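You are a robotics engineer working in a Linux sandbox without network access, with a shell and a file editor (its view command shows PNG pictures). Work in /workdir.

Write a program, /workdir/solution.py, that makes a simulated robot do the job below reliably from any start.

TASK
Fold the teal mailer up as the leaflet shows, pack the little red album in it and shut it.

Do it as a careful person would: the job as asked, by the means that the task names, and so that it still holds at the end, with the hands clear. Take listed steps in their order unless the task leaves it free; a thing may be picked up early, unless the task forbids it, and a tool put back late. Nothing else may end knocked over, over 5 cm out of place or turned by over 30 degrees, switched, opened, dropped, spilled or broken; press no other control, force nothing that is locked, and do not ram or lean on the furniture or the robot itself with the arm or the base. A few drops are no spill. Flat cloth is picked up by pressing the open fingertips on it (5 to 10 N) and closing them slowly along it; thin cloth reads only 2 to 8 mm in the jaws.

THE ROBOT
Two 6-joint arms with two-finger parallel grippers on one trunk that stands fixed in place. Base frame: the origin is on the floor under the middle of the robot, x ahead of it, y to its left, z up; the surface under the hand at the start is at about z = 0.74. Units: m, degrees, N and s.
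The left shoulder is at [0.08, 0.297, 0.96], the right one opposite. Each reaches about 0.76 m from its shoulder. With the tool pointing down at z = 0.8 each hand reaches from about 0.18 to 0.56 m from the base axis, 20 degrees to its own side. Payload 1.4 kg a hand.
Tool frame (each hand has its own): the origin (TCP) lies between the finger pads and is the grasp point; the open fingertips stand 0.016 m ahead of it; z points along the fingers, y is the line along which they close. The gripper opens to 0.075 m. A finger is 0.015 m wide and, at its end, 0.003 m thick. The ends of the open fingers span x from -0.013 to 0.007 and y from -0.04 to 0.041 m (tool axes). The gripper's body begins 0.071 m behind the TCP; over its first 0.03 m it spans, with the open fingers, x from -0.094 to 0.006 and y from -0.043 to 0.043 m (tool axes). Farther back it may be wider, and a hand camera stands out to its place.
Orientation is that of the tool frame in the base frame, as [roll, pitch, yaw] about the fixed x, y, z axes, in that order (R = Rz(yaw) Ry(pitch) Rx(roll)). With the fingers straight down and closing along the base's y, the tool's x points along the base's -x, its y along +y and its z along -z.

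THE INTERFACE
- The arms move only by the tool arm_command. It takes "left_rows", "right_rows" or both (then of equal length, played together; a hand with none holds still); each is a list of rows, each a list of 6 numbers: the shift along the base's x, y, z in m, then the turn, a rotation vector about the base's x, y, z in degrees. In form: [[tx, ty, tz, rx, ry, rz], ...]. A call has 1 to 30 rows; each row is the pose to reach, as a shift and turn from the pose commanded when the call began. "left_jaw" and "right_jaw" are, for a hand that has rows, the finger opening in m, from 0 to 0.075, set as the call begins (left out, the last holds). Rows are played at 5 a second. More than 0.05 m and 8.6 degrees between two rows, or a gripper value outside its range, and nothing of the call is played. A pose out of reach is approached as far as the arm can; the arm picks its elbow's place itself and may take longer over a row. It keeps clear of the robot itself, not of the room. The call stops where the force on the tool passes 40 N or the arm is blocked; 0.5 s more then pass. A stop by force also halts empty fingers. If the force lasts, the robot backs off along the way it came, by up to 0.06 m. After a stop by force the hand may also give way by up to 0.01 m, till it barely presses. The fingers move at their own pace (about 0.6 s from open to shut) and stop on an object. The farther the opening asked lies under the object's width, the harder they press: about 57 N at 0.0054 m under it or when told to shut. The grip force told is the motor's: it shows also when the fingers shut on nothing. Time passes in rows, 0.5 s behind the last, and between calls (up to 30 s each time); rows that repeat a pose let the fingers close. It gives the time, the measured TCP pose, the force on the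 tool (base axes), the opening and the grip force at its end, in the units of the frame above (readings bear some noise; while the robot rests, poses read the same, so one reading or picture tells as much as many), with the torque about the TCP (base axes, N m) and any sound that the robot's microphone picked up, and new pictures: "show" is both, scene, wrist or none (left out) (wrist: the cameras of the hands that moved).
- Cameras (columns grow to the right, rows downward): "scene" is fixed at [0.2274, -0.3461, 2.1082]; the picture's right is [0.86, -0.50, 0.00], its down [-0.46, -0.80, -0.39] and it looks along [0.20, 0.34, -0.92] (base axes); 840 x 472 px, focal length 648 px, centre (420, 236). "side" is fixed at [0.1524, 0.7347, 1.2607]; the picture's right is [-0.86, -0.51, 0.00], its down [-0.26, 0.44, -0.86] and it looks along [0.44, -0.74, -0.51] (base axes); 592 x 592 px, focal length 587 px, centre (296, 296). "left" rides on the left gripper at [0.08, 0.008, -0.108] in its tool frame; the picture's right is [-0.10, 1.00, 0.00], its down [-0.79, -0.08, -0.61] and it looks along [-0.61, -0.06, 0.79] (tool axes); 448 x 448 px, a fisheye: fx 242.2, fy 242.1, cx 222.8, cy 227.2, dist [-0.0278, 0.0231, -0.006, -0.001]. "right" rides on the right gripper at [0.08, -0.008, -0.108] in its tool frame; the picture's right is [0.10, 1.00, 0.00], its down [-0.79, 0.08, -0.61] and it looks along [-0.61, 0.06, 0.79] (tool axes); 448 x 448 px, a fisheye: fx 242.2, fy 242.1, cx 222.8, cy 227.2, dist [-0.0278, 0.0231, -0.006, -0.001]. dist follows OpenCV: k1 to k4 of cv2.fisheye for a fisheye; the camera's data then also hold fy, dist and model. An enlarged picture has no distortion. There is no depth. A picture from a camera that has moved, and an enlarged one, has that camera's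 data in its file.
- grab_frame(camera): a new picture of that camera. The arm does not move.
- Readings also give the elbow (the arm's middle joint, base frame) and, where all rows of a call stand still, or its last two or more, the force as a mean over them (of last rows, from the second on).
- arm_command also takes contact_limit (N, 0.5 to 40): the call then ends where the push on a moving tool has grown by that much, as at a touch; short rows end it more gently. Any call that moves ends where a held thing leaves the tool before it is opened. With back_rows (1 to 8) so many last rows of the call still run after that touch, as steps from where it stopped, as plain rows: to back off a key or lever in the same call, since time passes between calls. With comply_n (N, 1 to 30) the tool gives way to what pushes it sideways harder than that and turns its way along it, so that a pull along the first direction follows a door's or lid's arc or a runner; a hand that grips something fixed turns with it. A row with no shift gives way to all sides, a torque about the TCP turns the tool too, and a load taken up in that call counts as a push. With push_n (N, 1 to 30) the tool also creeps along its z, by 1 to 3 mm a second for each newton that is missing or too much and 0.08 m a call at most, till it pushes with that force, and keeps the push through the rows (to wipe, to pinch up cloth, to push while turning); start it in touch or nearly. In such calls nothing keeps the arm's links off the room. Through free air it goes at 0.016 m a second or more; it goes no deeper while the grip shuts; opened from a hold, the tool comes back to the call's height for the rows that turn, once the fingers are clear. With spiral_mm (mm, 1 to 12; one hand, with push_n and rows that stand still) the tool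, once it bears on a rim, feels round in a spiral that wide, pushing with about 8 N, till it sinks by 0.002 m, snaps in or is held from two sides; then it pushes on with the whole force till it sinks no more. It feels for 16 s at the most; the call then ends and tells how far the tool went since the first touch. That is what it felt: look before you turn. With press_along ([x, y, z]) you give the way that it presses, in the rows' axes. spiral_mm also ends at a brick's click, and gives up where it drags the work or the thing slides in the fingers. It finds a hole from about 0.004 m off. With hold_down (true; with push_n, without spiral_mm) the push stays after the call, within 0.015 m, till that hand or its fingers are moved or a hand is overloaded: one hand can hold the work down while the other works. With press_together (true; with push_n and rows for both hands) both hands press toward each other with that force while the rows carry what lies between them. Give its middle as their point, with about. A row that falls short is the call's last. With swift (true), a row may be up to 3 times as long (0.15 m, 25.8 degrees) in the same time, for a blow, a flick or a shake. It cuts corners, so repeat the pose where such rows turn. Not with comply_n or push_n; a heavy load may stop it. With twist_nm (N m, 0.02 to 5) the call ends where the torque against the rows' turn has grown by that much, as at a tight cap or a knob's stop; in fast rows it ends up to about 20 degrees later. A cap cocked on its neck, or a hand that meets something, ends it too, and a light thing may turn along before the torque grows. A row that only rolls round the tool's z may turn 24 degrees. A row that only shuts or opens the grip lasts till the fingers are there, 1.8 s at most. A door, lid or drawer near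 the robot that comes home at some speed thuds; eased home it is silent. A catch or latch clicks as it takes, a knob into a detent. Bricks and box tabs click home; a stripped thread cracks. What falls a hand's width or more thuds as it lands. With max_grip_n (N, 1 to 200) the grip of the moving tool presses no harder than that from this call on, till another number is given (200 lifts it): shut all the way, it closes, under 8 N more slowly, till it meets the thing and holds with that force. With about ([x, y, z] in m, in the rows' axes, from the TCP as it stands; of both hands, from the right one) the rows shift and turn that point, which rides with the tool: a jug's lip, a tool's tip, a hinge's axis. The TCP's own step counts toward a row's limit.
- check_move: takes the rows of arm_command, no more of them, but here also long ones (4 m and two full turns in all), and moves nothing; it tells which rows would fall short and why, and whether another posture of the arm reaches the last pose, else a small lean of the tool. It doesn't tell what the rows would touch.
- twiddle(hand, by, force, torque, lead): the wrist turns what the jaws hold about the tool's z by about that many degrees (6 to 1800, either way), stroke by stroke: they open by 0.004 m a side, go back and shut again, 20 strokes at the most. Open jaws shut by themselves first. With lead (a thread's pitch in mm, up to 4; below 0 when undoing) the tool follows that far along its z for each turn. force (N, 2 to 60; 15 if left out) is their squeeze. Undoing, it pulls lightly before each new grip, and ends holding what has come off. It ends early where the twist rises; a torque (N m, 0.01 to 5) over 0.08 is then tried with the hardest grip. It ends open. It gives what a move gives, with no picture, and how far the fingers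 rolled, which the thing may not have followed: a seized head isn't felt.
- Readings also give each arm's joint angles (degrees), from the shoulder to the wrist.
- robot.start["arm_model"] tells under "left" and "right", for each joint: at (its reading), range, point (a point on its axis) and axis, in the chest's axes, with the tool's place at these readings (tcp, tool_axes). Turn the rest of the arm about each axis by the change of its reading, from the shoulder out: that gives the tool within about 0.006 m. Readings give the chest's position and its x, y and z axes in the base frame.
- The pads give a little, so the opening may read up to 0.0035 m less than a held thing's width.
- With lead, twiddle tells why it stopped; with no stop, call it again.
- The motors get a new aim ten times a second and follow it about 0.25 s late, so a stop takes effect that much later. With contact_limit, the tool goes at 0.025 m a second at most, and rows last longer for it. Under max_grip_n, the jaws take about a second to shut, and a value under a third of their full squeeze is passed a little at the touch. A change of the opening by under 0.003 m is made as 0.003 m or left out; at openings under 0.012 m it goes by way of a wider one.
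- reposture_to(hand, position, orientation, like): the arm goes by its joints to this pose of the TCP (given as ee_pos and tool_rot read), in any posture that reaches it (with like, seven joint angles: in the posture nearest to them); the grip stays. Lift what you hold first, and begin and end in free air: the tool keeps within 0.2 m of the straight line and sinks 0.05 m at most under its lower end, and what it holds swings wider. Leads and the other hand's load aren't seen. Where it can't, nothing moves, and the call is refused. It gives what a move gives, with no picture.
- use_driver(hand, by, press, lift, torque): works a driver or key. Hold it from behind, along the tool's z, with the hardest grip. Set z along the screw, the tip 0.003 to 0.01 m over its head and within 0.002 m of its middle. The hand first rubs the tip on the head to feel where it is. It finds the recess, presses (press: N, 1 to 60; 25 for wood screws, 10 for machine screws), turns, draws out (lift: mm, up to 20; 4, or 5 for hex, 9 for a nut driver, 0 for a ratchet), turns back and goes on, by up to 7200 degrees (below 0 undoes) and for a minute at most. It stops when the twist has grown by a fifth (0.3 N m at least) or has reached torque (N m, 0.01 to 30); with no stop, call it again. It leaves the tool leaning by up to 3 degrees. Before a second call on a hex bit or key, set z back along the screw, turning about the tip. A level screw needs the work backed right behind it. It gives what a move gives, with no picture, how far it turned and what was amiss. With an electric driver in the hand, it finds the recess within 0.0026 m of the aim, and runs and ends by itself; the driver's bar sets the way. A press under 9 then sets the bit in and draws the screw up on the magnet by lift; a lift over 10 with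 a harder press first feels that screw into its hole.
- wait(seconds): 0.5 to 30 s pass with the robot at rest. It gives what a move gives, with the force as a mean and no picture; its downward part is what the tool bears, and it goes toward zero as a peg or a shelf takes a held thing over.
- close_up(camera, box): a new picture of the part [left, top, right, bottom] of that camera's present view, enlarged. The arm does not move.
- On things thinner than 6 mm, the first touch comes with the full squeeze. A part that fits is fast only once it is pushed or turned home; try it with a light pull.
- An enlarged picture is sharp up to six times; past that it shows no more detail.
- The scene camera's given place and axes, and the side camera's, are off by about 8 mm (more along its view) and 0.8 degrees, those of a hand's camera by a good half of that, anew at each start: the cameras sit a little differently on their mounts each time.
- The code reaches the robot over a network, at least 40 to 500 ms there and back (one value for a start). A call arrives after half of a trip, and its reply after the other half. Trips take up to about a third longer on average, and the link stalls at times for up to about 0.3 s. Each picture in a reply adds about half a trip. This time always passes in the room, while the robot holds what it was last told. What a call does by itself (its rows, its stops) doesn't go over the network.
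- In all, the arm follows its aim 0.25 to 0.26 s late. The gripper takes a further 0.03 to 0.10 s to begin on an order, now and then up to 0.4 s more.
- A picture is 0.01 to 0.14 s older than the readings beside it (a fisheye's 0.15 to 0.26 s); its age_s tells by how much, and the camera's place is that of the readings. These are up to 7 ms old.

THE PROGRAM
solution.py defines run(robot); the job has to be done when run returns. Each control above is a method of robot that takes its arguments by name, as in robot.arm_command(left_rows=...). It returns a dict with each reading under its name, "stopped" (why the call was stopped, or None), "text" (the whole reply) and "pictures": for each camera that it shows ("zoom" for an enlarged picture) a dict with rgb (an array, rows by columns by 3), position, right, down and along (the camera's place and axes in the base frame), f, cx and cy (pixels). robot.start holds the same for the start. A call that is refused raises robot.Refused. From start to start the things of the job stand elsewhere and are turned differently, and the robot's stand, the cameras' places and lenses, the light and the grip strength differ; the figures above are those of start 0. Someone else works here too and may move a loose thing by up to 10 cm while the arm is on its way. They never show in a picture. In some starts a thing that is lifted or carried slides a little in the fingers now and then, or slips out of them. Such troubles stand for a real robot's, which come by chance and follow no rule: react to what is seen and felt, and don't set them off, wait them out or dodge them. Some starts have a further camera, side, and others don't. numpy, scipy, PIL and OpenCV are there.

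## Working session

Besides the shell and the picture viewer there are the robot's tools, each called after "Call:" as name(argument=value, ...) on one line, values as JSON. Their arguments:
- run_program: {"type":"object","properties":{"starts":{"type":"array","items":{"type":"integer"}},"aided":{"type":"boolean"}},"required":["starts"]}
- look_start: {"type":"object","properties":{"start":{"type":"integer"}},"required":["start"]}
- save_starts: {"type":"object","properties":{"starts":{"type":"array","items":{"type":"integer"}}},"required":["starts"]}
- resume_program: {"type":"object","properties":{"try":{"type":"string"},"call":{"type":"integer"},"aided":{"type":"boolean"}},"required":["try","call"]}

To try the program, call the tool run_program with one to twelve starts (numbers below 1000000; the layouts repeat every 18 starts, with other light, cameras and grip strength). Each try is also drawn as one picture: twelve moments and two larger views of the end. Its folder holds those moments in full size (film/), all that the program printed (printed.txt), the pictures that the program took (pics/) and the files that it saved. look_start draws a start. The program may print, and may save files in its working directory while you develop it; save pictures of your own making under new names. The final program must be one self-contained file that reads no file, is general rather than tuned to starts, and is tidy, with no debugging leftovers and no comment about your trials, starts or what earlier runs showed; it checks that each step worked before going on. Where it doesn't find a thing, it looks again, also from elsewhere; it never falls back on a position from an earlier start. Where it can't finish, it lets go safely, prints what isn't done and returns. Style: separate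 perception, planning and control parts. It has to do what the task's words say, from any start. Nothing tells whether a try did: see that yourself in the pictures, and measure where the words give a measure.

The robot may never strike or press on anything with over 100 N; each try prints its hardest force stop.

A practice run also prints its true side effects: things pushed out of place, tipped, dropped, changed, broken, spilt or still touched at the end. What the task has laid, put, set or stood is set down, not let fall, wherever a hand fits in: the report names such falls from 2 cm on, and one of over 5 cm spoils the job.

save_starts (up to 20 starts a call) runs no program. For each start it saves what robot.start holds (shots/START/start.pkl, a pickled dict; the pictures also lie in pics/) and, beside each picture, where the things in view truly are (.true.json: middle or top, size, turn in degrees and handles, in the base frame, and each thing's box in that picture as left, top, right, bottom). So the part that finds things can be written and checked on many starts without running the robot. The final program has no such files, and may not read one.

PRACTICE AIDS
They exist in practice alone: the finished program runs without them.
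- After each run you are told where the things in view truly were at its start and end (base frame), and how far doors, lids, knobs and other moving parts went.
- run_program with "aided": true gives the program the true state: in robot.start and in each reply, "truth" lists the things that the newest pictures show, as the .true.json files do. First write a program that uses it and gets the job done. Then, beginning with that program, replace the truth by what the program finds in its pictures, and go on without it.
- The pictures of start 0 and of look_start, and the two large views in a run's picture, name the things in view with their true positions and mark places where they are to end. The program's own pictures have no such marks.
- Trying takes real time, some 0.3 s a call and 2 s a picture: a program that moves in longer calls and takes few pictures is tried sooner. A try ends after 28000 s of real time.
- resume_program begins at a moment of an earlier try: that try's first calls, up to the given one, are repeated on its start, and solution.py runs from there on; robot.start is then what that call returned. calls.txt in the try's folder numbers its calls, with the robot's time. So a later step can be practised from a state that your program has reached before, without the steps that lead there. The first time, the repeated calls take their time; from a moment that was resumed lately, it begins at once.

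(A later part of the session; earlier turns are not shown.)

Call:
run_program(starts=[14,15,6,9,16,3], aided=true)

```text
start 14: the program ran to its end; ended at 179 s after 99 calls; force stops 0; side effects: none; picture: runs/082_start14/film.png
truly, at the start (base frame, m): teal mailer middle [0.43, 0.047, 0.741], turned -79.0 degrees; little red album middle [0.632, -0.148, 0.751], turned -163.0 degrees; teal mailer inside top [0.434, 0.048, 0.743], turned -79.0 degrees; teal mailer left front ear middle [0.326, 0.145, 0.741], turned to -0.0 degrees (shut 90.0, open 0.0); teal mailer front wall middle [0.347, 0.031, 0.741], turned to 0.0 degrees (shut 90.0, open 0.0); teal mailer left outer wall middle [0.408, 0.165, 0.741], turned to -0.0 degrees (shut 90.0, open 0.0); teal mailer left wall top middle [0.402, 0.194, 0.741], turned to 0.0 degrees (shut 90.0, open 0.0); teal mailer left inner wall middle [0.397, 0.223, 0.741], turned to 0.0 degrees (shut 90.0, open 0.0); teal mailer right front ear middle [0.369, -0.083, 0.741], turned to -0.0 degrees (shut 90.0, open 0.0); teal mailer left back ear middle [0.491, 0.177, 0.741], turned to 0.0 degrees (shut 90.0, open 0.0); teal mailer back wall middle [0.515, 0.063, 0.741], turned to -0.0 degrees (shut 90.0, open 0.0); teal mailer right outer wall middle [0.453, -0.071, 0.741], turned to -0.0 degrees (shut 90.0, open 0.0); teal mailer right wall top middle [0.458, -0.1, 0.741], turned to 0.0 degrees (shut 90.0, open 0.0); teal mailer right back ear middle [0.535, -0.051, 0.741], turned to 0.0 degrees (shut 90.0, open 0.0); teal mailer right inner wall middle [0.464, -0.129, 0.741], turned to 0.0 degrees (shut 90.0, open 0.0); teal mailer left lid wing middle [0.579, 0.178, 0.741], turned to 0.0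 degrees (shut 90.0, open 0.0)
truly, at the end (base frame, m): teal mailer middle [0.384, 0.069, 0.742], turned -80.0 degrees; little red album middle [0.632, -0.148, 0.751], turned -163.0 degrees; teal mailer inside top [0.388, 0.07, 0.743], turned -80.0 degrees; teal mailer left inner wall middle [0.354, 0.246, 0.742], turned to -0.0 degrees (shut 90.0, open 0.0); teal mailer left wall top middle [0.359, 0.217, 0.742], turned to 0.8 degrees (shut 90.0, open 0.0); teal mailer left front ear middle [0.282, 0.169, 0.742], turned to 0.0 degrees (shut 90.0, open 0.0); teal mailer left outer wall middle [0.364, 0.187, 0.742], turned to -0.0 degrees (shut 90.0, open 0.0); teal mailer left back ear middle [0.448, 0.198, 0.742], turned to 0.0 degrees (shut 90.0, open 0.0); teal mailer right inner wall middle [0.415, -0.107, 0.742], turned to -0.0 degrees (shut 90.0, open 0.0); teal mailer right front ear middle [0.321, -0.059, 0.742], turned to 0.0 degrees (shut 90.0, open 0.0); teal mailer left lid wing middle [0.536, 0.198, 0.742], turned to 0.0 degrees (shut 90.0, open 0.0); teal mailer front wall middle [0.3, 0.055, 0.742], turned to 0.1 degrees (shut 90.0, open 0.0); teal mailer right wall top middle [0.41, -0.078, 0.742], turned to 0.5 degrees (shut 90.0, open 0.0); teal mailer right outer wall middle [0.405, -0.049, 0.742], turned to -0.0 degrees (shut 90.0, open 0.0); teal mailer back wall middle [0.469, 0.084, 0.742], turned to -0.0 degrees (shut 90.0, open 0.0)
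truly, parts that move: teal mailer left front ear turns from 90 (shut) to 0 (open) degrees: -0 at the start, -0 to -0 on the way, 0 at the end; teal mailer front wall turns from 90 (shut) to 0 (open) degrees: 0 at the start, 0 to 0.1 on the way, 0.1 at the end; teal mailer left outer wall turns from 90 (shut) to 0 (open) degrees: -0 at the start, -0.1 to -0 on the way, -0 at the end; teal mailer left wall top turns from 90 (shut) to 0 (open) degrees: 0 at the start, 0 to 0.8 on the way, 0.8 at the end; teal mailer left inner wall turns from 90 (shut) to 0 (open) degrees: 0 at the start, 0 to 0 on the way, -0 at the end; teal mailer right front ear turns from 90 (shut) to 0 (open) degrees: -0 at the start, -0 to -0 on the way, 0 at the end; teal mailer left back ear turns from 90 (shut) to 0 (open) degrees: 0 at the start, 0 to 0 on the way, 0 at the end; teal mailer back wall turns from 90 (shut) to 0 (open) degrees: -0 at the start, -0 to -0 on the way, -0 at the end

start 15: the program ran to its end; ended at 137 s after 60 calls; force stops 0; side effects: none; picture: runs/082_start15/film.png
truly, at the start (base frame, m): teal mailer middle [0.268, 0.124, 0.741], turned -29.0 degrees; little red album middle [0.551, -0.06, 0.751], turned 160.0 degrees; teal mailer inside top [0.27, 0.128, 0.743], turned -29.0 degrees; teal mailer back wall middle [0.309, 0.2, 0.741], turned to -0.0 degrees (shut 90.0, open 0.0); teal mailer lid middle [0.349, 0.273, 0.741], turned to -0.0 degrees (shut 90.0, open 0.0); teal mailer right lid wing middle [0.439, 0.226, 0.741], turned to 0.0 degrees (shut 90.0, open 0.0); teal mailer left lid wing middle [0.261, 0.323, 0.741], turned to 0.0 degrees (shut 90.0, open 0.0); teal mailer right back ear middle [0.41, 0.143, 0.741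], turned to 0.0 degrees (shut 90.0, open 0.0); teal mailer left back ear middle [0.207, 0.254, 0.741], turned to 0.0 degrees (shut 90.0, open 0.0); teal mailer tuck flap middle [0.388, 0.343, 0.741], turned to -0.0 degrees (shut 90.0, open 0.0); teal mailer right outer wall middle [0.373, 0.067, 0.741], turned to -0.0 degrees (shut 90.0, open 0.0); teal mailer left outer wall middle [0.163, 0.182, 0.741], turned to -0.0 degrees (shut 90.0, open 0.0); teal mailer right wall top middle [0.4, 0.053, 0.741], turned to 0.0 degrees (shut 90.0, open 0.0); teal mailer left wall top middle [0.137, 0.196, 0.741], turned to 0.0 degrees (shut 90.0, open 0.0); teal mailer front wall middle [0.227, 0.05, 0.741], turned to 0.0 degrees (shut 90.0, open 0.0); teal mailer right inner wall middle [0.425, 0.038, 0.741], turned to 0.0 degrees (shut 90.0, open 0.0)
truly, at the end (base frame, m): teal mailer middle [0.268, 0.124, 0.741], turned -29.0 degrees; little red album middle [0.551, -0.06, 0.751], turned 160.0 degrees; teal mailer inside top [0.27, 0.128, 0.743], turned -29.0 degrees; teal mailer left lid wing middle [0.261, 0.323, 0.741], turned to 0.0 degrees (shut 90.0, open 0.0); teal mailer tuck flap middle [0.388, 0.343, 0.741], turned to -0.0 degrees (shut 90.0, open 0.0); teal mailer left back ear middle [0.207, 0.254, 0.741], turned to 0.0 degrees (shut 90.0, open 0.0); teal mailer lid middle [0.349, 0.273, 0.741], turned to -0.0 degrees (shut 90.0, open 0.0); teal mailer back wall middle [0.309, 0.2, 0.741], turned to -0.0 degrees (shut 90.0, open 0.0); teal mailer left wall top middle [0.137, 0.196, 0.741], turned to 0.0 degrees (shut 90.0, open 0.0); teal mailer left outer wall middle [0.163, 0.182, 0.741], turned to -0.0 degrees (shut 90.0, open 0.0); teal mailer left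 inner wall middle [0.111, 0.21, 0.741], turned to 0.0 degrees (shut 90.0, open 0.0); teal mailer right lid wing middle [0.439, 0.226, 0.741], turned to 0.0 degrees (shut 90.0, open 0.0); teal mailer right back ear middle [0.41, 0.143, 0.741], turned to 0.0 degrees (shut 90.0, open 0.0); teal mailer left front ear middle [0.126, 0.106, 0.741], turned to -0.0 degrees (shut 90.0, open 0.0); mailer leaflet middle [0.61, 0.527, 0.873], turned -46.0 degrees; teal mailer front wall middle [0.227, 0.05, 0.741], turned to 0.0 degrees (shut 90.0, open 0.0)
truly, parts that move: teal mailer back wall turns from 90 (shut) to 0 (open) degrees: -0 at the start, -0 to -0 on the way, -0 at the end; teal mailer lid turns from 90 (shut) to 0 (open) degrees: -0 at the start, -0 to -0 on the way, -0 at the end; teal mailer right lid wing turns from 90 (shut) to 0 (open) degrees: 0 at the start, 0 to 0 on the way, 0 at the end; teal mailer left lid wing turns from 90 (shut) to 0 (open) degrees: 0 at the start, 0 to 0 on the way, 0 at the end; teal mailer right back ear turns from 90 (shut) to 0 (open) degrees: 0 at the start, 0 to 0 on the way, 0 at the end; teal mailer left back ear turns from 90 (shut) to 0 (open) degrees: 0 at the start, 0 to 0 on the way, 0 at the end; teal mailer tuck flap turns from 90 (shut) to 0 (open) degrees: -0 at the start, -0 to -0 on the way, -0 at the end; teal mailer right outer wall turns from 90 (shut) to 0 (open) degrees: -0 at the start, -0 to -0 on the way, -0 at the end

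start 6: the program ran to its end; ended at 174 s after 99 calls; force stops 0; side effects: none; picture: runs/082_start6/film.png
truly, at the start (base frame, m): teal mailer middle [0.409, 0.111, 0.741], turned -58.0 degrees; little red album middle [0.742, -0.103, 0.751], turned 19.0 degrees; teal mailer inside top [0.413, 0.113, 0.743], turned -58.0 degrees; teal mailer left front ear middle [0.277, 0.166, 0.741], turned to -0.0 degrees (shut 90.0, open 0.0); teal mailer left outer wall middle [0.347, 0.213, 0.741], turned to -0.0 degrees (shut 90.0, open 0.0); teal mailer left wall top middle [0.331, 0.239, 0.741], turned to 0.0 degrees (shut 90.0, open 0.0); teal mailer left inner wall middle [0.316, 0.264, 0.741], turned to 0.0 degrees (shut 90.0, open 0.0); teal mailer front wall middle [0.337, 0.066, 0.741], turned to 0.0 degrees (shut 90.0, open 0.0); teal mailer left back ear middle [0.421, 0.254, 0.741], turned to 0.0 degrees (shut 90.0, open 0.0); teal mailer back wall middle [0.482, 0.156, 0.741], turned to -0.0 degrees (shut 90.0, open 0.0); teal mailer right front ear middle [0.398, -0.032, 0.741], turned to -0.0 degrees (shut 90.0, open 0.0); teal mailer left lid wing middle [0.502, 0.287, 0.741], turned to 0.0 degrees (shut 90.0, open 0.0); teal mailer right outer wall middle [0.472, 0.009, 0.741], turned to -0.0 degrees (shut 90.0, open 0.0); teal mailer lid middle [0.554, 0.199, 0.741], turned to -0.0 degrees (shut 90.0, open 0.0); teal mailer right wall top middle [0.488, -0.017, 0.741], turned to 0.0 degrees (shut 90.0, open 0.0); teal mailer right back ear middle [0.542, 0.056, 0.741], turned to 0.0 degrees (shut 90.0, open 0.0)
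truly, at the end (base frame, m): teal mailer middle [0.392, 0.069, 0.742], turned -77.0 degrees; little red album middle [0.742, -0.103, 0.751], turned 19.0 degrees; teal mailer inside top [0.396, 0.07, 0.743], turned -77.0 degrees; teal mailer left inner wall middle [0.351, 0.243, 0.742], turned to -0.0 degrees (shut 90.0, open 0.0); teal mailer left wall top middle [0.358, 0.215, 0.742], turned to 0.7 degrees (shut 90.0, open 0.0); teal mailer left outer wall middle [0.365, 0.186, 0.742], turned to -0.0 degrees (shut 90.0, open 0.0); teal mailer left front ear middle [0.284, 0.162, 0.742], turned to 0.1 degrees (shut 90.0, open 0.0); teal mailer left back ear middle [0.448, 0.201, 0.742], turned to 0.1 degrees (shut 90.0, open 0.0); teal mailer left lid wing middle [0.536, 0.206, 0.742], turned to 0.0 degrees (shut 90.0, open 0.0); teal mailer right inner wall middle [0.433, -0.106, 0.742], turned to -0.0 degrees (shut 90.0, open 0.0); teal mailer right front ear middle [0.337, -0.063, 0.742], turned to 0.1 degrees (shut 90.0, open 0.0); teal mailer front wall middle [0.309, 0.049, 0.742], turned to 0.1 degrees (shut 90.0, open 0.0); teal mailer right wall top middle [0.426, -0.077, 0.742], turned to 0.5 degrees (shut 90.0, open 0.0); teal mailer back wall middle [0.476, 0.088, 0.742], turned to -0.0 degrees (shut 90.0, open 0.0); teal mailer right outer wall middle [0.42, -0.048, 0.742], turned to -0.0 degrees (shut 90.0, open 0.0)
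truly, parts that move: teal mailer left front ear turns from 90 (shut) to 0 (open) degrees: -0 at the start, -0 to 0.1 on the way, 0.1 at the end; teal mailer left outer wall turns from 90 (shut) to 0 (open) degrees: -0 at the start, -0.1 to -0 on the way, -0 at the end; teal mailer left wall top turns from 90 (shut) to 0 (open) degrees: 0 at the start, 0 to 0.7 on the way, 0.7 at the end; teal mailer left inner wall turns from 90 (shut) to 0 (open) degrees: 0 at the start, 0 to 0 on the way, -0 at the end; teal mailer front wall turns from 90 (shut) to 0 (open) degrees: 0 at the start, 0 to 0.1 on the way, 0.1 at the end; teal mailer left back ear turns from 90 (shut) to 0 (open) degrees: 0 at the start, 0 to 0.1 on the way, 0.1 at the end; teal mailer back wall turns from 90 (shut) to 0 (open) degrees: -0 at the start, -0 to -0 on the way, -0 at the end; teal mailer right front ear turns from 90 (shut) to 0 (open) degrees: -0 at the start, -0 to 0.1 on the way, 0.1 at the end

start 9: the program ran to its end; ended at 207 s after 115 calls; force stops 0; side effects: none; picture: runs/082_start9/film.png
truly, at the start (base frame, m): teal mailer middle [0.33, 0.177, 0.741], turned -89.0 degrees; little red album middle [0.377, -0.146, 0.751], turned 106.0 degrees; teal mailer inside top [0.334, 0.177, 0.743], turned -89.0 degrees; teal mailer left outer wall middle [0.328, 0.297, 0.741], turned to -0.0 degrees (shut 90.0, open 0.0); teal mailer right inner wall middle [0.334, -0.003, 0.741], turned to 0.0 degrees (shut 90.0, open 0.0); teal mailer left front ear middle [0.244, 0.291, 0.741], turned to -0.0 degrees (shut 90.0, open 0.0); teal mailer left wall top middle [0.327, 0.326, 0.741], turned to 0.0 degrees (shut 90.0, open 0.0); teal mailer right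 wall top middle [0.333, 0.027, 0.741], turned to 0.0 degrees (shut 90.0, open 0.0); teal mailer right front ear middle [0.249, 0.059, 0.741], turned to -0.0 degrees (shut 90.0, open 0.0); teal mailer left inner wall middle [0.326, 0.356, 0.741], turned to 0.0 degrees (shut 90.0, open 0.0); teal mailer front wall middle [0.245, 0.175, 0.741], turned to 0.0 degrees (shut 90.0, open 0.0); teal mailer right outer wall middle [0.333, 0.057, 0.741], turned to -0.0 degrees (shut 90.0, open 0.0); teal mailer left back ear middle [0.412, 0.294, 0.741], turned to 0.0 degrees (shut 90.0, open 0.0); teal mailer back wall middle [0.416, 0.178, 0.741], turned to -0.0 degrees (shut 90.0, open 0.0); teal mailer right back ear middle [0.417, 0.063, 0.741], turned to 0.0 degrees (shut 90.0, open 0.0); teal mailer left lid wing middle [0.499, 0.281, 0.741], turned to 0.0 degrees (shut 90.0, open 0.0)
truly, at the end (base frame, m): teal mailer middle [0.38, 0.077, 0.742], turned -82.0 degrees; little red album middle [0.61, -0.176, 0.751], turned 99.0 degrees; teal mailer inside top [0.384, 0.078, 0.743], turned -82.0 degrees; teal mailer left inner wall middle [0.355, 0.255, 0.742], turned to -0.0 degrees (shut 90.0, open 0.0); teal mailer left wall top middle [0.359, 0.226, 0.742], turned to 0.9 degrees (shut 90.0, open 0.0); teal mailer left front ear middle [0.28, 0.18, 0.742], turned to 0.1 degrees (shut 90.0, open 0.0); teal mailer left outer wall middle [0.363, 0.196, 0.741], turned to -0.0 degrees (shut 90.0, open 0.0); teal mailer left back ear middle [0.447, 0.204, 0.742], turned to 0.1 degrees (shut 90.0, open 0.0); teal mailer right inner wall middle [0.406, -0.1, 0.742], turned to -0.0 degrees (shut 90.0, open 0.0); teal mailer front wall middle [0.296, 0.065, 0.742], turned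 to 0.1 degrees (shut 90.0, open 0.0); teal mailer left lid wing middle [0.535, 0.202, 0.742], turned to 0.0 degrees (shut 90.0, open 0.0); teal mailer right front ear middle [0.314, -0.049, 0.742], turned to 0.0 degrees (shut 90.0, open 0.0); teal mailer right wall top middle [0.402, -0.071, 0.742], turned to 0.4 degrees (shut 90.0, open 0.0); teal mailer back wall middle [0.465, 0.09, 0.741], turned to -0.0 degrees (shut 90.0, open 0.0); teal mailer right outer wall middle [0.398, -0.041, 0.741], turned to -0.0 degrees (shut 90.0, open 0.0)
truly, parts that move: teal mailer left outer wall turns from 90 (shut) to 0 (open) degrees: -0 at the start, -0.1 to -0 on the way, -0 at the end; teal mailer right inner wall turns from 90 (shut) to 0 (open) degrees: 0 at the start, 0 to 0 on the way, -0 at the end; teal mailer left front ear turns from 90 (shut) to 0 (open) degrees: -0 at the start, -0 to 0.1 on the way, 0.1 at the end; teal mailer left wall top turns from 90 (shut) to 0 (open) degrees: 0 at the start, 0 to 0.9 on the way, 0.9 at the end; teal mailer right wall top turns from 90 (shut) to 0 (open) degrees: 0 at the start, 0 to 0.4 on the way, 0.4 at the end; teal mailer right front ear turns from 90 (shut) to 0 (open) degrees: -0 at the start, -0 to -0 on the way, 0 at the end; teal mailer left inner wall turns from 90 (shut) to 0 (open) degrees: 0 at the start, 0 to 0 on the way, -0 at the end; teal mailer front wall turns from 90 (shut) to 0 (open) degrees: 0 at the start, 0 to 0.1 on the way, 0.1 at the end

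start 16: the program ran to its end; ended at 228 s after 107 calls; force stops 0; side effects: none; picture: runs/082_start16/film.png
truly, at the start (base frame, m): teal mailer middle [0.414, 0.163, 0.741], turned -96.0 degrees; little red album middle [0.651, -0.02, 0.751], turned 111.0 degrees; teal mailer inside top [0.418, 0.163, 0.743], turned -96.0 degrees; teal mailer left front ear middle [0.343, 0.288, 0.741], turned to -0.0 degrees (shut 90.0, open 0.0); teal mailer front wall middle [0.329, 0.173, 0.741], turned to 0.0 degrees (shut 90.0, open 0.0); teal mailer left outer wall middle [0.427, 0.283, 0.741], turned to -0.0 degrees (shut 90.0, open 0.0); teal mailer left wall top middle [0.431, 0.312, 0.741], turned to 0.0 degrees (shut 90.0, open 0.0); teal mailer left inner wall middle [0.434, 0.342, 0.741], turned to 0.0 degrees (shut 90.0, open 0.0); teal mailer right front ear middle [0.317, 0.058, 0.741], turned to -0.0 degrees (shut 90.0, open 0.0); teal mailer left back ear middle [0.511, 0.269, 0.741], turned to 0.0 degrees (shut 90.0, open 0.0); teal mailer back wall middle [0.499, 0.154, 0.741], turned to -0.0 degrees (shut 90.0, open 0.0); teal mailer right outer wall middle [0.401, 0.044, 0.741], turned to -0.0 degrees (shut 90.0, open 0.0); teal mailer right wall top middle [0.397, 0.015, 0.741], turned to 0.0 degrees (shut 90.0, open 0.0); teal mailer right back ear middle [0.485, 0.039, 0.741], turned to 0.0 degrees (shut 90.0, open 0.0); teal mailer right inner wall middle [0.394, -0.015, 0.741], turned to 0.0 degrees (shut 90.0, open 0.0); teal mailer left lid wing middle [0.595, 0.245, 0.741], turned to 0.0 degrees (shut 90.0, open 0.0)
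truly, at the end (base frame, m): teal mailer middle [0.385, 0.076, 0.742], turned -81.0 degrees; little red album middle [0.611, -0.178, 0.751], turned 98.0 degrees; teal mailer inside top [0.389, 0.077, 0.743], turned -81.0 degrees; teal mailer left inner wall middle [0.356, 0.253, 0.742], turned to -0.0 degrees (shut 90.0, open 0.0); teal mailer left wall top middle [0.36, 0.224, 0.742], turned to 0.5 degrees (shut 90.0, open 0.0); teal mailer left front ear middle [0.283, 0.177, 0.742], turned to 0.1 degrees (shut 90.0, open 0.0); teal mailer left outer wall middle [0.365, 0.195, 0.741], turned to -0.0 degrees (shut 90.0, open 0.0); teal mailer left back ear middle [0.449, 0.204, 0.742], turned to 0.1 degrees (shut 90.0, open 0.0); teal mailer right inner wall middle [0.415, -0.1, 0.742], turned to -0.0 degrees (shut 90.0, open 0.0); teal mailer front wall middle [0.301, 0.062, 0.742], turned to 0.1 degrees (shut 90.0, open 0.0); teal mailer left lid wing middle [0.537, 0.204, 0.742], turned to 0.0 degrees (shut 90.0, open 0.0); teal mailer right front ear middle [0.321, -0.052, 0.742], turned to 0.0 degrees (shut 90.0, open 0.0); teal mailer right wall top middle [0.41, -0.071, 0.742], turned to 0.6 degrees (shut 90.0, open 0.0); teal mailer back wall middle [0.47, 0.09, 0.742], turned to 0.0 degrees (shut 90.0, open 0.0); teal mailer right outer wall middle [0.405, -0.042, 0.742], turned to -0.0 degrees (shut 90.0, open 0.0)
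truly, parts that move: teal mailer left front ear turns from 90 (shut) to 0 (open) degrees: -0 at the start, -0 to 0.1 on the way, 0.1 at the end; teal mailer front wall turns from 90 (shut) to 0 (open) degrees: 0 at the start, 0 to 0.1 on the way, 0.1 at the end; teal mailer left outer wall turns from 90 (shut) to 0 (open) degrees: -0 at the start, -0.1 to -0 on the way, -0 at the end; teal mailer left wall top turns from 90 (shut) to 0 (open) degrees: 0 at the start, 0 to 0.5 on the way, 0.5 at the end; teal mailer left inner wall turns from 90 (shut) to 0 (open) degrees: 0 at the start, 0 to 0 on the way, -0 at the end; teal mailer right front ear turns from 90 (shut) to 0 (open) degrees: -0 at the start, -0 to -0 on the way, 0 at the end; teal mailer left back ear turns from 90 (shut) to 0 (open) degrees: 0 at the start, 0 to 0.1 on the way, 0.1 at the end; teal mailer back wall turns from 90 (shut) to 0 (open) degrees: -0 at the start, -0 to -0 on the way, 0 at the end

start 3: the program ran to its end; ended at 208 s after 122 calls; force stops 0; side effects: none; picture: runs/082_start3/film.png
truly, at the start (base frame, m): teal mailer middle [0.402, 0.168, 0.741], turned -118.0 degrees; little red album middle [0.428, -0.156, 0.751], turned 89.0 degrees; teal mailer inside top [0.405, 0.166, 0.743], turned -118.0 degrees; teal mailer front wall middle [0.327, 0.208, 0.741], turned to 0.0 degrees (shut 90.0, open 0.0); teal mailer right inner wall middle [0.316, 0.01, 0.741], turned to 0.0 degrees (shut 90.0, open 0.0); teal mailer left front ear middle [0.383, 0.31, 0.741], turned to -0.0 degrees (shut 90.0, open 0.0); teal mailer right wall top middle [0.33, 0.036, 0.741], turned to 0.0 degrees (shut 90.0, open 0.0); teal mailer left outer wall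 middle [0.459, 0.273, 0.741], turned to -0.0 degrees (shut 90.0, open 0.0); teal mailer right outer wall middle [0.344, 0.062, 0.741], turned to -0.0 degrees (shut 90.0, open 0.0); teal mailer left wall top middle [0.473, 0.3, 0.741], turned to 0.0 degrees (shut 90.0, open 0.0); teal mailer right front ear middle [0.272, 0.106, 0.741], turned to -0.0 degrees (shut 90.0, open 0.0); teal mailer back wall middle [0.477, 0.127, 0.741], turned to -0.0 degrees (shut 90.0, open 0.0); teal mailer left inner wall middle [0.487, 0.325, 0.741], turned to 0.0 degrees (shut 90.0, open 0.0); teal mailer right back ear middle [0.42, 0.026, 0.741], turned to 0.0 degrees (shut 90.0, open 0.0); teal mailer left back ear middle [0.531, 0.23, 0.741], turned to 0.0 degrees (shut 90.0, open 0.0); teal mailer right lid wing middle [0.504, -0.003, 0.741], turned to 0.0 degrees (shut 90.0, open 0.0)
truly, at the end (base frame, m): teal mailer middle [0.385, 0.08, 0.742], turned -82.0 degrees; little red album middle [0.619, -0.169, 0.751], turned 82.0 degrees; teal mailer inside top [0.389, 0.081, 0.743], turned -82.0 degrees; teal mailer left inner wall middle [0.36, 0.258, 0.742], turned to -0.0 degrees (shut 90.0, open 0.0); teal mailer left wall top middle [0.364, 0.229, 0.742], turned to 0.5 degrees (shut 90.0, open 0.0); teal mailer left front ear middle [0.286, 0.183, 0.742], turned to 0.2 degrees (shut 90.0, open 0.0); teal mailer left outer wall middle [0.369, 0.199, 0.742], turned to -0.0 degrees (shut 90.0, open 0.0); teal mailer left back ear middle [0.453, 0.207, 0.742], turned to 0.1 degrees (shut 90.0, open 0.0); teal mailer right inner wall middle [0.41, -0.097, 0.742], turned to -0.0 degrees (shut 90.0, open 0.0); teal mailer front wall middle [0.301, 0.069, 0.742], turned to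 0.1 degrees (shut 90.0, open 0.0); teal mailer left lid wing middle [0.54, 0.204, 0.742], turned to 0.1 degrees (shut 90.0, open 0.0); teal mailer right front ear middle [0.318, -0.046, 0.742], turned to 0.1 degrees (shut 90.0, open 0.0); teal mailer right wall top middle [0.406, -0.068, 0.742], turned to 0.6 degrees (shut 90.0, open 0.0); teal mailer right outer wall middle [0.402, -0.038, 0.742], turned to -0.0 degrees (shut 90.0, open 0.0); teal mailer back wall middle [0.47, 0.092, 0.742], turned to 0.0 degrees (shut 90.0, open 0.0)
truly, parts that move: teal mailer front wall turns from 90 (shut) to 0 (open) degrees: 0 at the start, 0 to 0.1 on the way, 0.1 at the end; teal mailer right inner wall turns from 90 (shut) to 0 (open) degrees: 0 at the start, 0 to 0 on the way, -0 at the end; teal mailer left front ear turns from 90 (shut) to 0 (open) degrees: -0 at the start, -0 to 0.2 on the way, 0.2 at the end; teal mailer right wall top turns from 90 (shut) to 0 (open) degrees: 0 at the start, 0 to 0.6 on the way, 0.6 at the end; teal mailer left outer wall turns from 90 (shut) to 0 (open) degrees: -0 at the start, -0.1 to -0 on the way, -0 at the end; teal mailer right outer wall turns from 90 (shut) to 0 (open) degrees: -0 at the start, -0.1 to -0 on the way, -0 at the end; teal mailer left wall top turns from 90 (shut) to 0 (open) degrees: 0 at the start, 0 to 0.5 on the way, 0.5 at the end; teal mailer right front ear turns from 90 (shut) to 0 (open) degrees: -0 at the start, -0 to 0.1 on the way, 0.1 at the end
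```

```bash
cd /workdir/runs; cat > ../dev/n.sh <<'E'
#!/bin/bash
# n.sh [run] : notes of the last run
R=${1:-$(ls /workdir/runs | tail -1 | cut -d_ -f1)}
for d in /workdir/runs/${R}_*; do echo "## ${d##*_}"; sed 's/array//g' $d/notes.txt | grep -v "${V:-^$}" | cut -c1-${W:-170} | tail -${N:-60}; done
E
chmod +x ../dev/n.sh; ../dev/n.sh
```

```text
## start14
  calib [13, 13] misfit 0.57 off [ 6.9 -3.8 -0.4]
=== calibrate done at call 62
  [66] look [437  43] -79 z-0 p-0 r-0 n588 | dxy=[0 0] dyaw=0 tilt=0
  [67] album (([ 640., -154.,  751.]), 16) (([ 0.9, -1.9]), -1)
  [73] look [437  43] -79 z-0 p0 r0 n1074 | dxy=[0 0] dyaw=0 tilt=0
  [82] look [396  63] -80 z-0 p-0 r-0 n595 | dxy=[0 0] dyaw=0 tilt=0
  [83] album (([ 639., -153.,  751.]), 17) (([-0.1, -1.4]), 0)
  [89] look [396  64] -80 z-0 p-0 r0 n1110 | dxy=[0 0] dyaw=0 tilt=0
  [98] look [391  66] -80 z-0 p-0 r-0 n592 | dxy=[0 0] dyaw=0 tilt=0
  [99] album (([ 638., -153.,  751.]), 16) (([-0.7, -1. ]), -1)
=== lay_out done at call 99
## start15
SETBACK calibrate the mailer was moved at call 60
## start16
  calib [13, 13] misfit 0.78 off [-1.  -0.  -0.8]
=== calibrate done at call 62
  [66] look [413 163] -97 z-0 p0 r-0 n692 | dxy=[0 0] dyaw=0 tilt=0
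  [67] album (([649., -24., 751.]), -69) (([-1.3, -3.6]), 0)
  [71] album (([650., -20., 751.]), -69) (([0.1, 0.2]), 0)
  [75] album (([ 608., -178.,  751.]), -82) (([-1.9,  0.2]), 0)
  [81] look [413 162] -97 z-0 p0 r-0 n931 | dxy=[ 0 -1] dyaw=-0 tilt=0
  [90] look [386  91] -83 z0 p0 r-0 n669 | dxy=[ 1 -1] dyaw=-0 tilt=0
  [91] album (([ 608., -180.,  751.]), -82) (([-2.4, -1.8]), 0)
  [97] look [386  91] -83 z-0 p-0 r-0 n1012 | dxy=[ 1 -1] dyaw=-0 tilt=0
  [106] look [384  76] -81 z-0 p0 r-0 n661 | dxy=[1 0] dyaw=1 tilt=0
  [107] album (([ 607., -179.,  751.]), -82) (([-2.5, -1.4]), 0)
=== lay_out done at call 107
## start3
  calib [13, 13] misfit 0.55 off [-2.3 -7.2 -1.3]
=== calibrate done at call 62
  [66] look [400 161] -119 z-0 p0 r-0 n602 | dxy=[0 0] dyaw=-0 tilt=0
  [67] album (([ 421., -165.,  751.]), 88) (([-4.6, -1.3]), -1)
  [70] album (([ 421., -163.,  751.]), 90) (([-4.6,  0.1]), 1)
  [74] album (([ 614., -179.,  751.]), 81) (([-3.1, -3.3]), -1)
  [80] look [400 160] -119 z-0 p0 r-0 n973 | dxy=[0 0] dyaw=0 tilt=0
  [89] look [379  89] -90 z-0 p0 r-0 n609 | dxy=[1 1] dyaw=0 tilt=0
  [90] album (([ 612., -180.,  751.]), 81) (([-4.4, -3.6]), -1)
  [96] look [379  89] -90 z-0 p-0 r0 n1040 | dxy=[1 1] dyaw=0 tilt=0
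  [105] look [381  77] -84 z-0 p0 r-0 n609 | dxy=[2 0] dyaw=0 tilt=0
  [106] album (([ 612., -180.,  751.]), 81) (([-4.5, -3.4]), -1)
  [112] look [381  77] -84 z-0 p0 r0 n1076 | dxy=[1 1] dyaw=0 tilt=0
  [121] look [382  74] -83 z-0 p0 r-0 n610 | dxy=[1 1] dyaw=0 tilt=0
  [122] album (([ 612., -180.,  751.]), 81) (([-4.5, -3.4]), -1)
=== lay_out done at call 122
## start6
  calib [13, 13] misfit 0.55 off [-6.8  1.7 -0.3]
=== calibrate done at call 62
  [66] look [402 113] -58 z0 p-0 r-0 n628 | dxy=[0 0] dyaw=-0 tilt=0
  [67] album (([ 736., -100.,  751.]), 19) (([1. , 1.4]), 0)
  [73] look [402 113] -58 z-0 p-0 r-0 n1016 | dxy=[0 0] dyaw=0 tilt=0
  [82] look [388  76] -73 z-0 p-0 r0 n574 | dxy=[0 1] dyaw=0 tilt=0
  [83] album (([735., -99., 751.]), 19) (([0.1, 1.8]), 0)
  [89] look [388  76] -73 z-0 p0 r-0 n1062 | dxy=[0 1] dyaw=0 tilt=0
  [98] look [385  71] -77 z-0 p-0 r0 n565 | dxy=[0 0] dyaw=1 tilt=0
  [99] album (([ 736., -100.,  751.]), 19) (([0.5, 1.6]), 0)
=== lay_out done at call 99
## start9
  calib [13, 13] misfit 0.64 off [2.7 3.  0.5]
=== calibrate done at call 62
  [66] look [333 180] -89 z0 p0 r-0 n644 | dxy=[0 0] dyaw=-0 tilt=0
  [67] album (([ 381., -142.,  751.]), -74) (([1.3, 0.5]), 0)
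  [70] album (([ 374., -146.,  751.]), -75) (([-6. , -3.4]), -1)
  [76] album None 
  [79] album (([ 371., -150.,  751.]), -73) (([-8.9, -6.7]), 1)
  [83] album (([ 615., -173.,  751.]), -81) (([ 2. , -0.1]), 0)
  [89] look [333 179] -88 z-0 p0 r-0 n922 | dxy=[ 0 -1] dyaw=0 tilt=0
  [98] look [380  94] -83 z-0 p0 r-0 n656 | dxy=[-1  0] dyaw=-0 tilt=0
  [99] album (([ 614., -171.,  751.]), -81) (([1.2, 2.4]), 0)
  [105] look [380  93] -83 z-0 p0 r-0 n977 | dxy=[0 0] dyaw=-0 tilt=0
  [114] look [383  81] -81 z-0 p0 r-0 n666 | dxy=[-1  1] dyaw=0 tilt=0
  [115] album (([ 614., -171.,  751.]), -81) (([1.2, 2.4]), 0)
=== lay_out done at call 115
```

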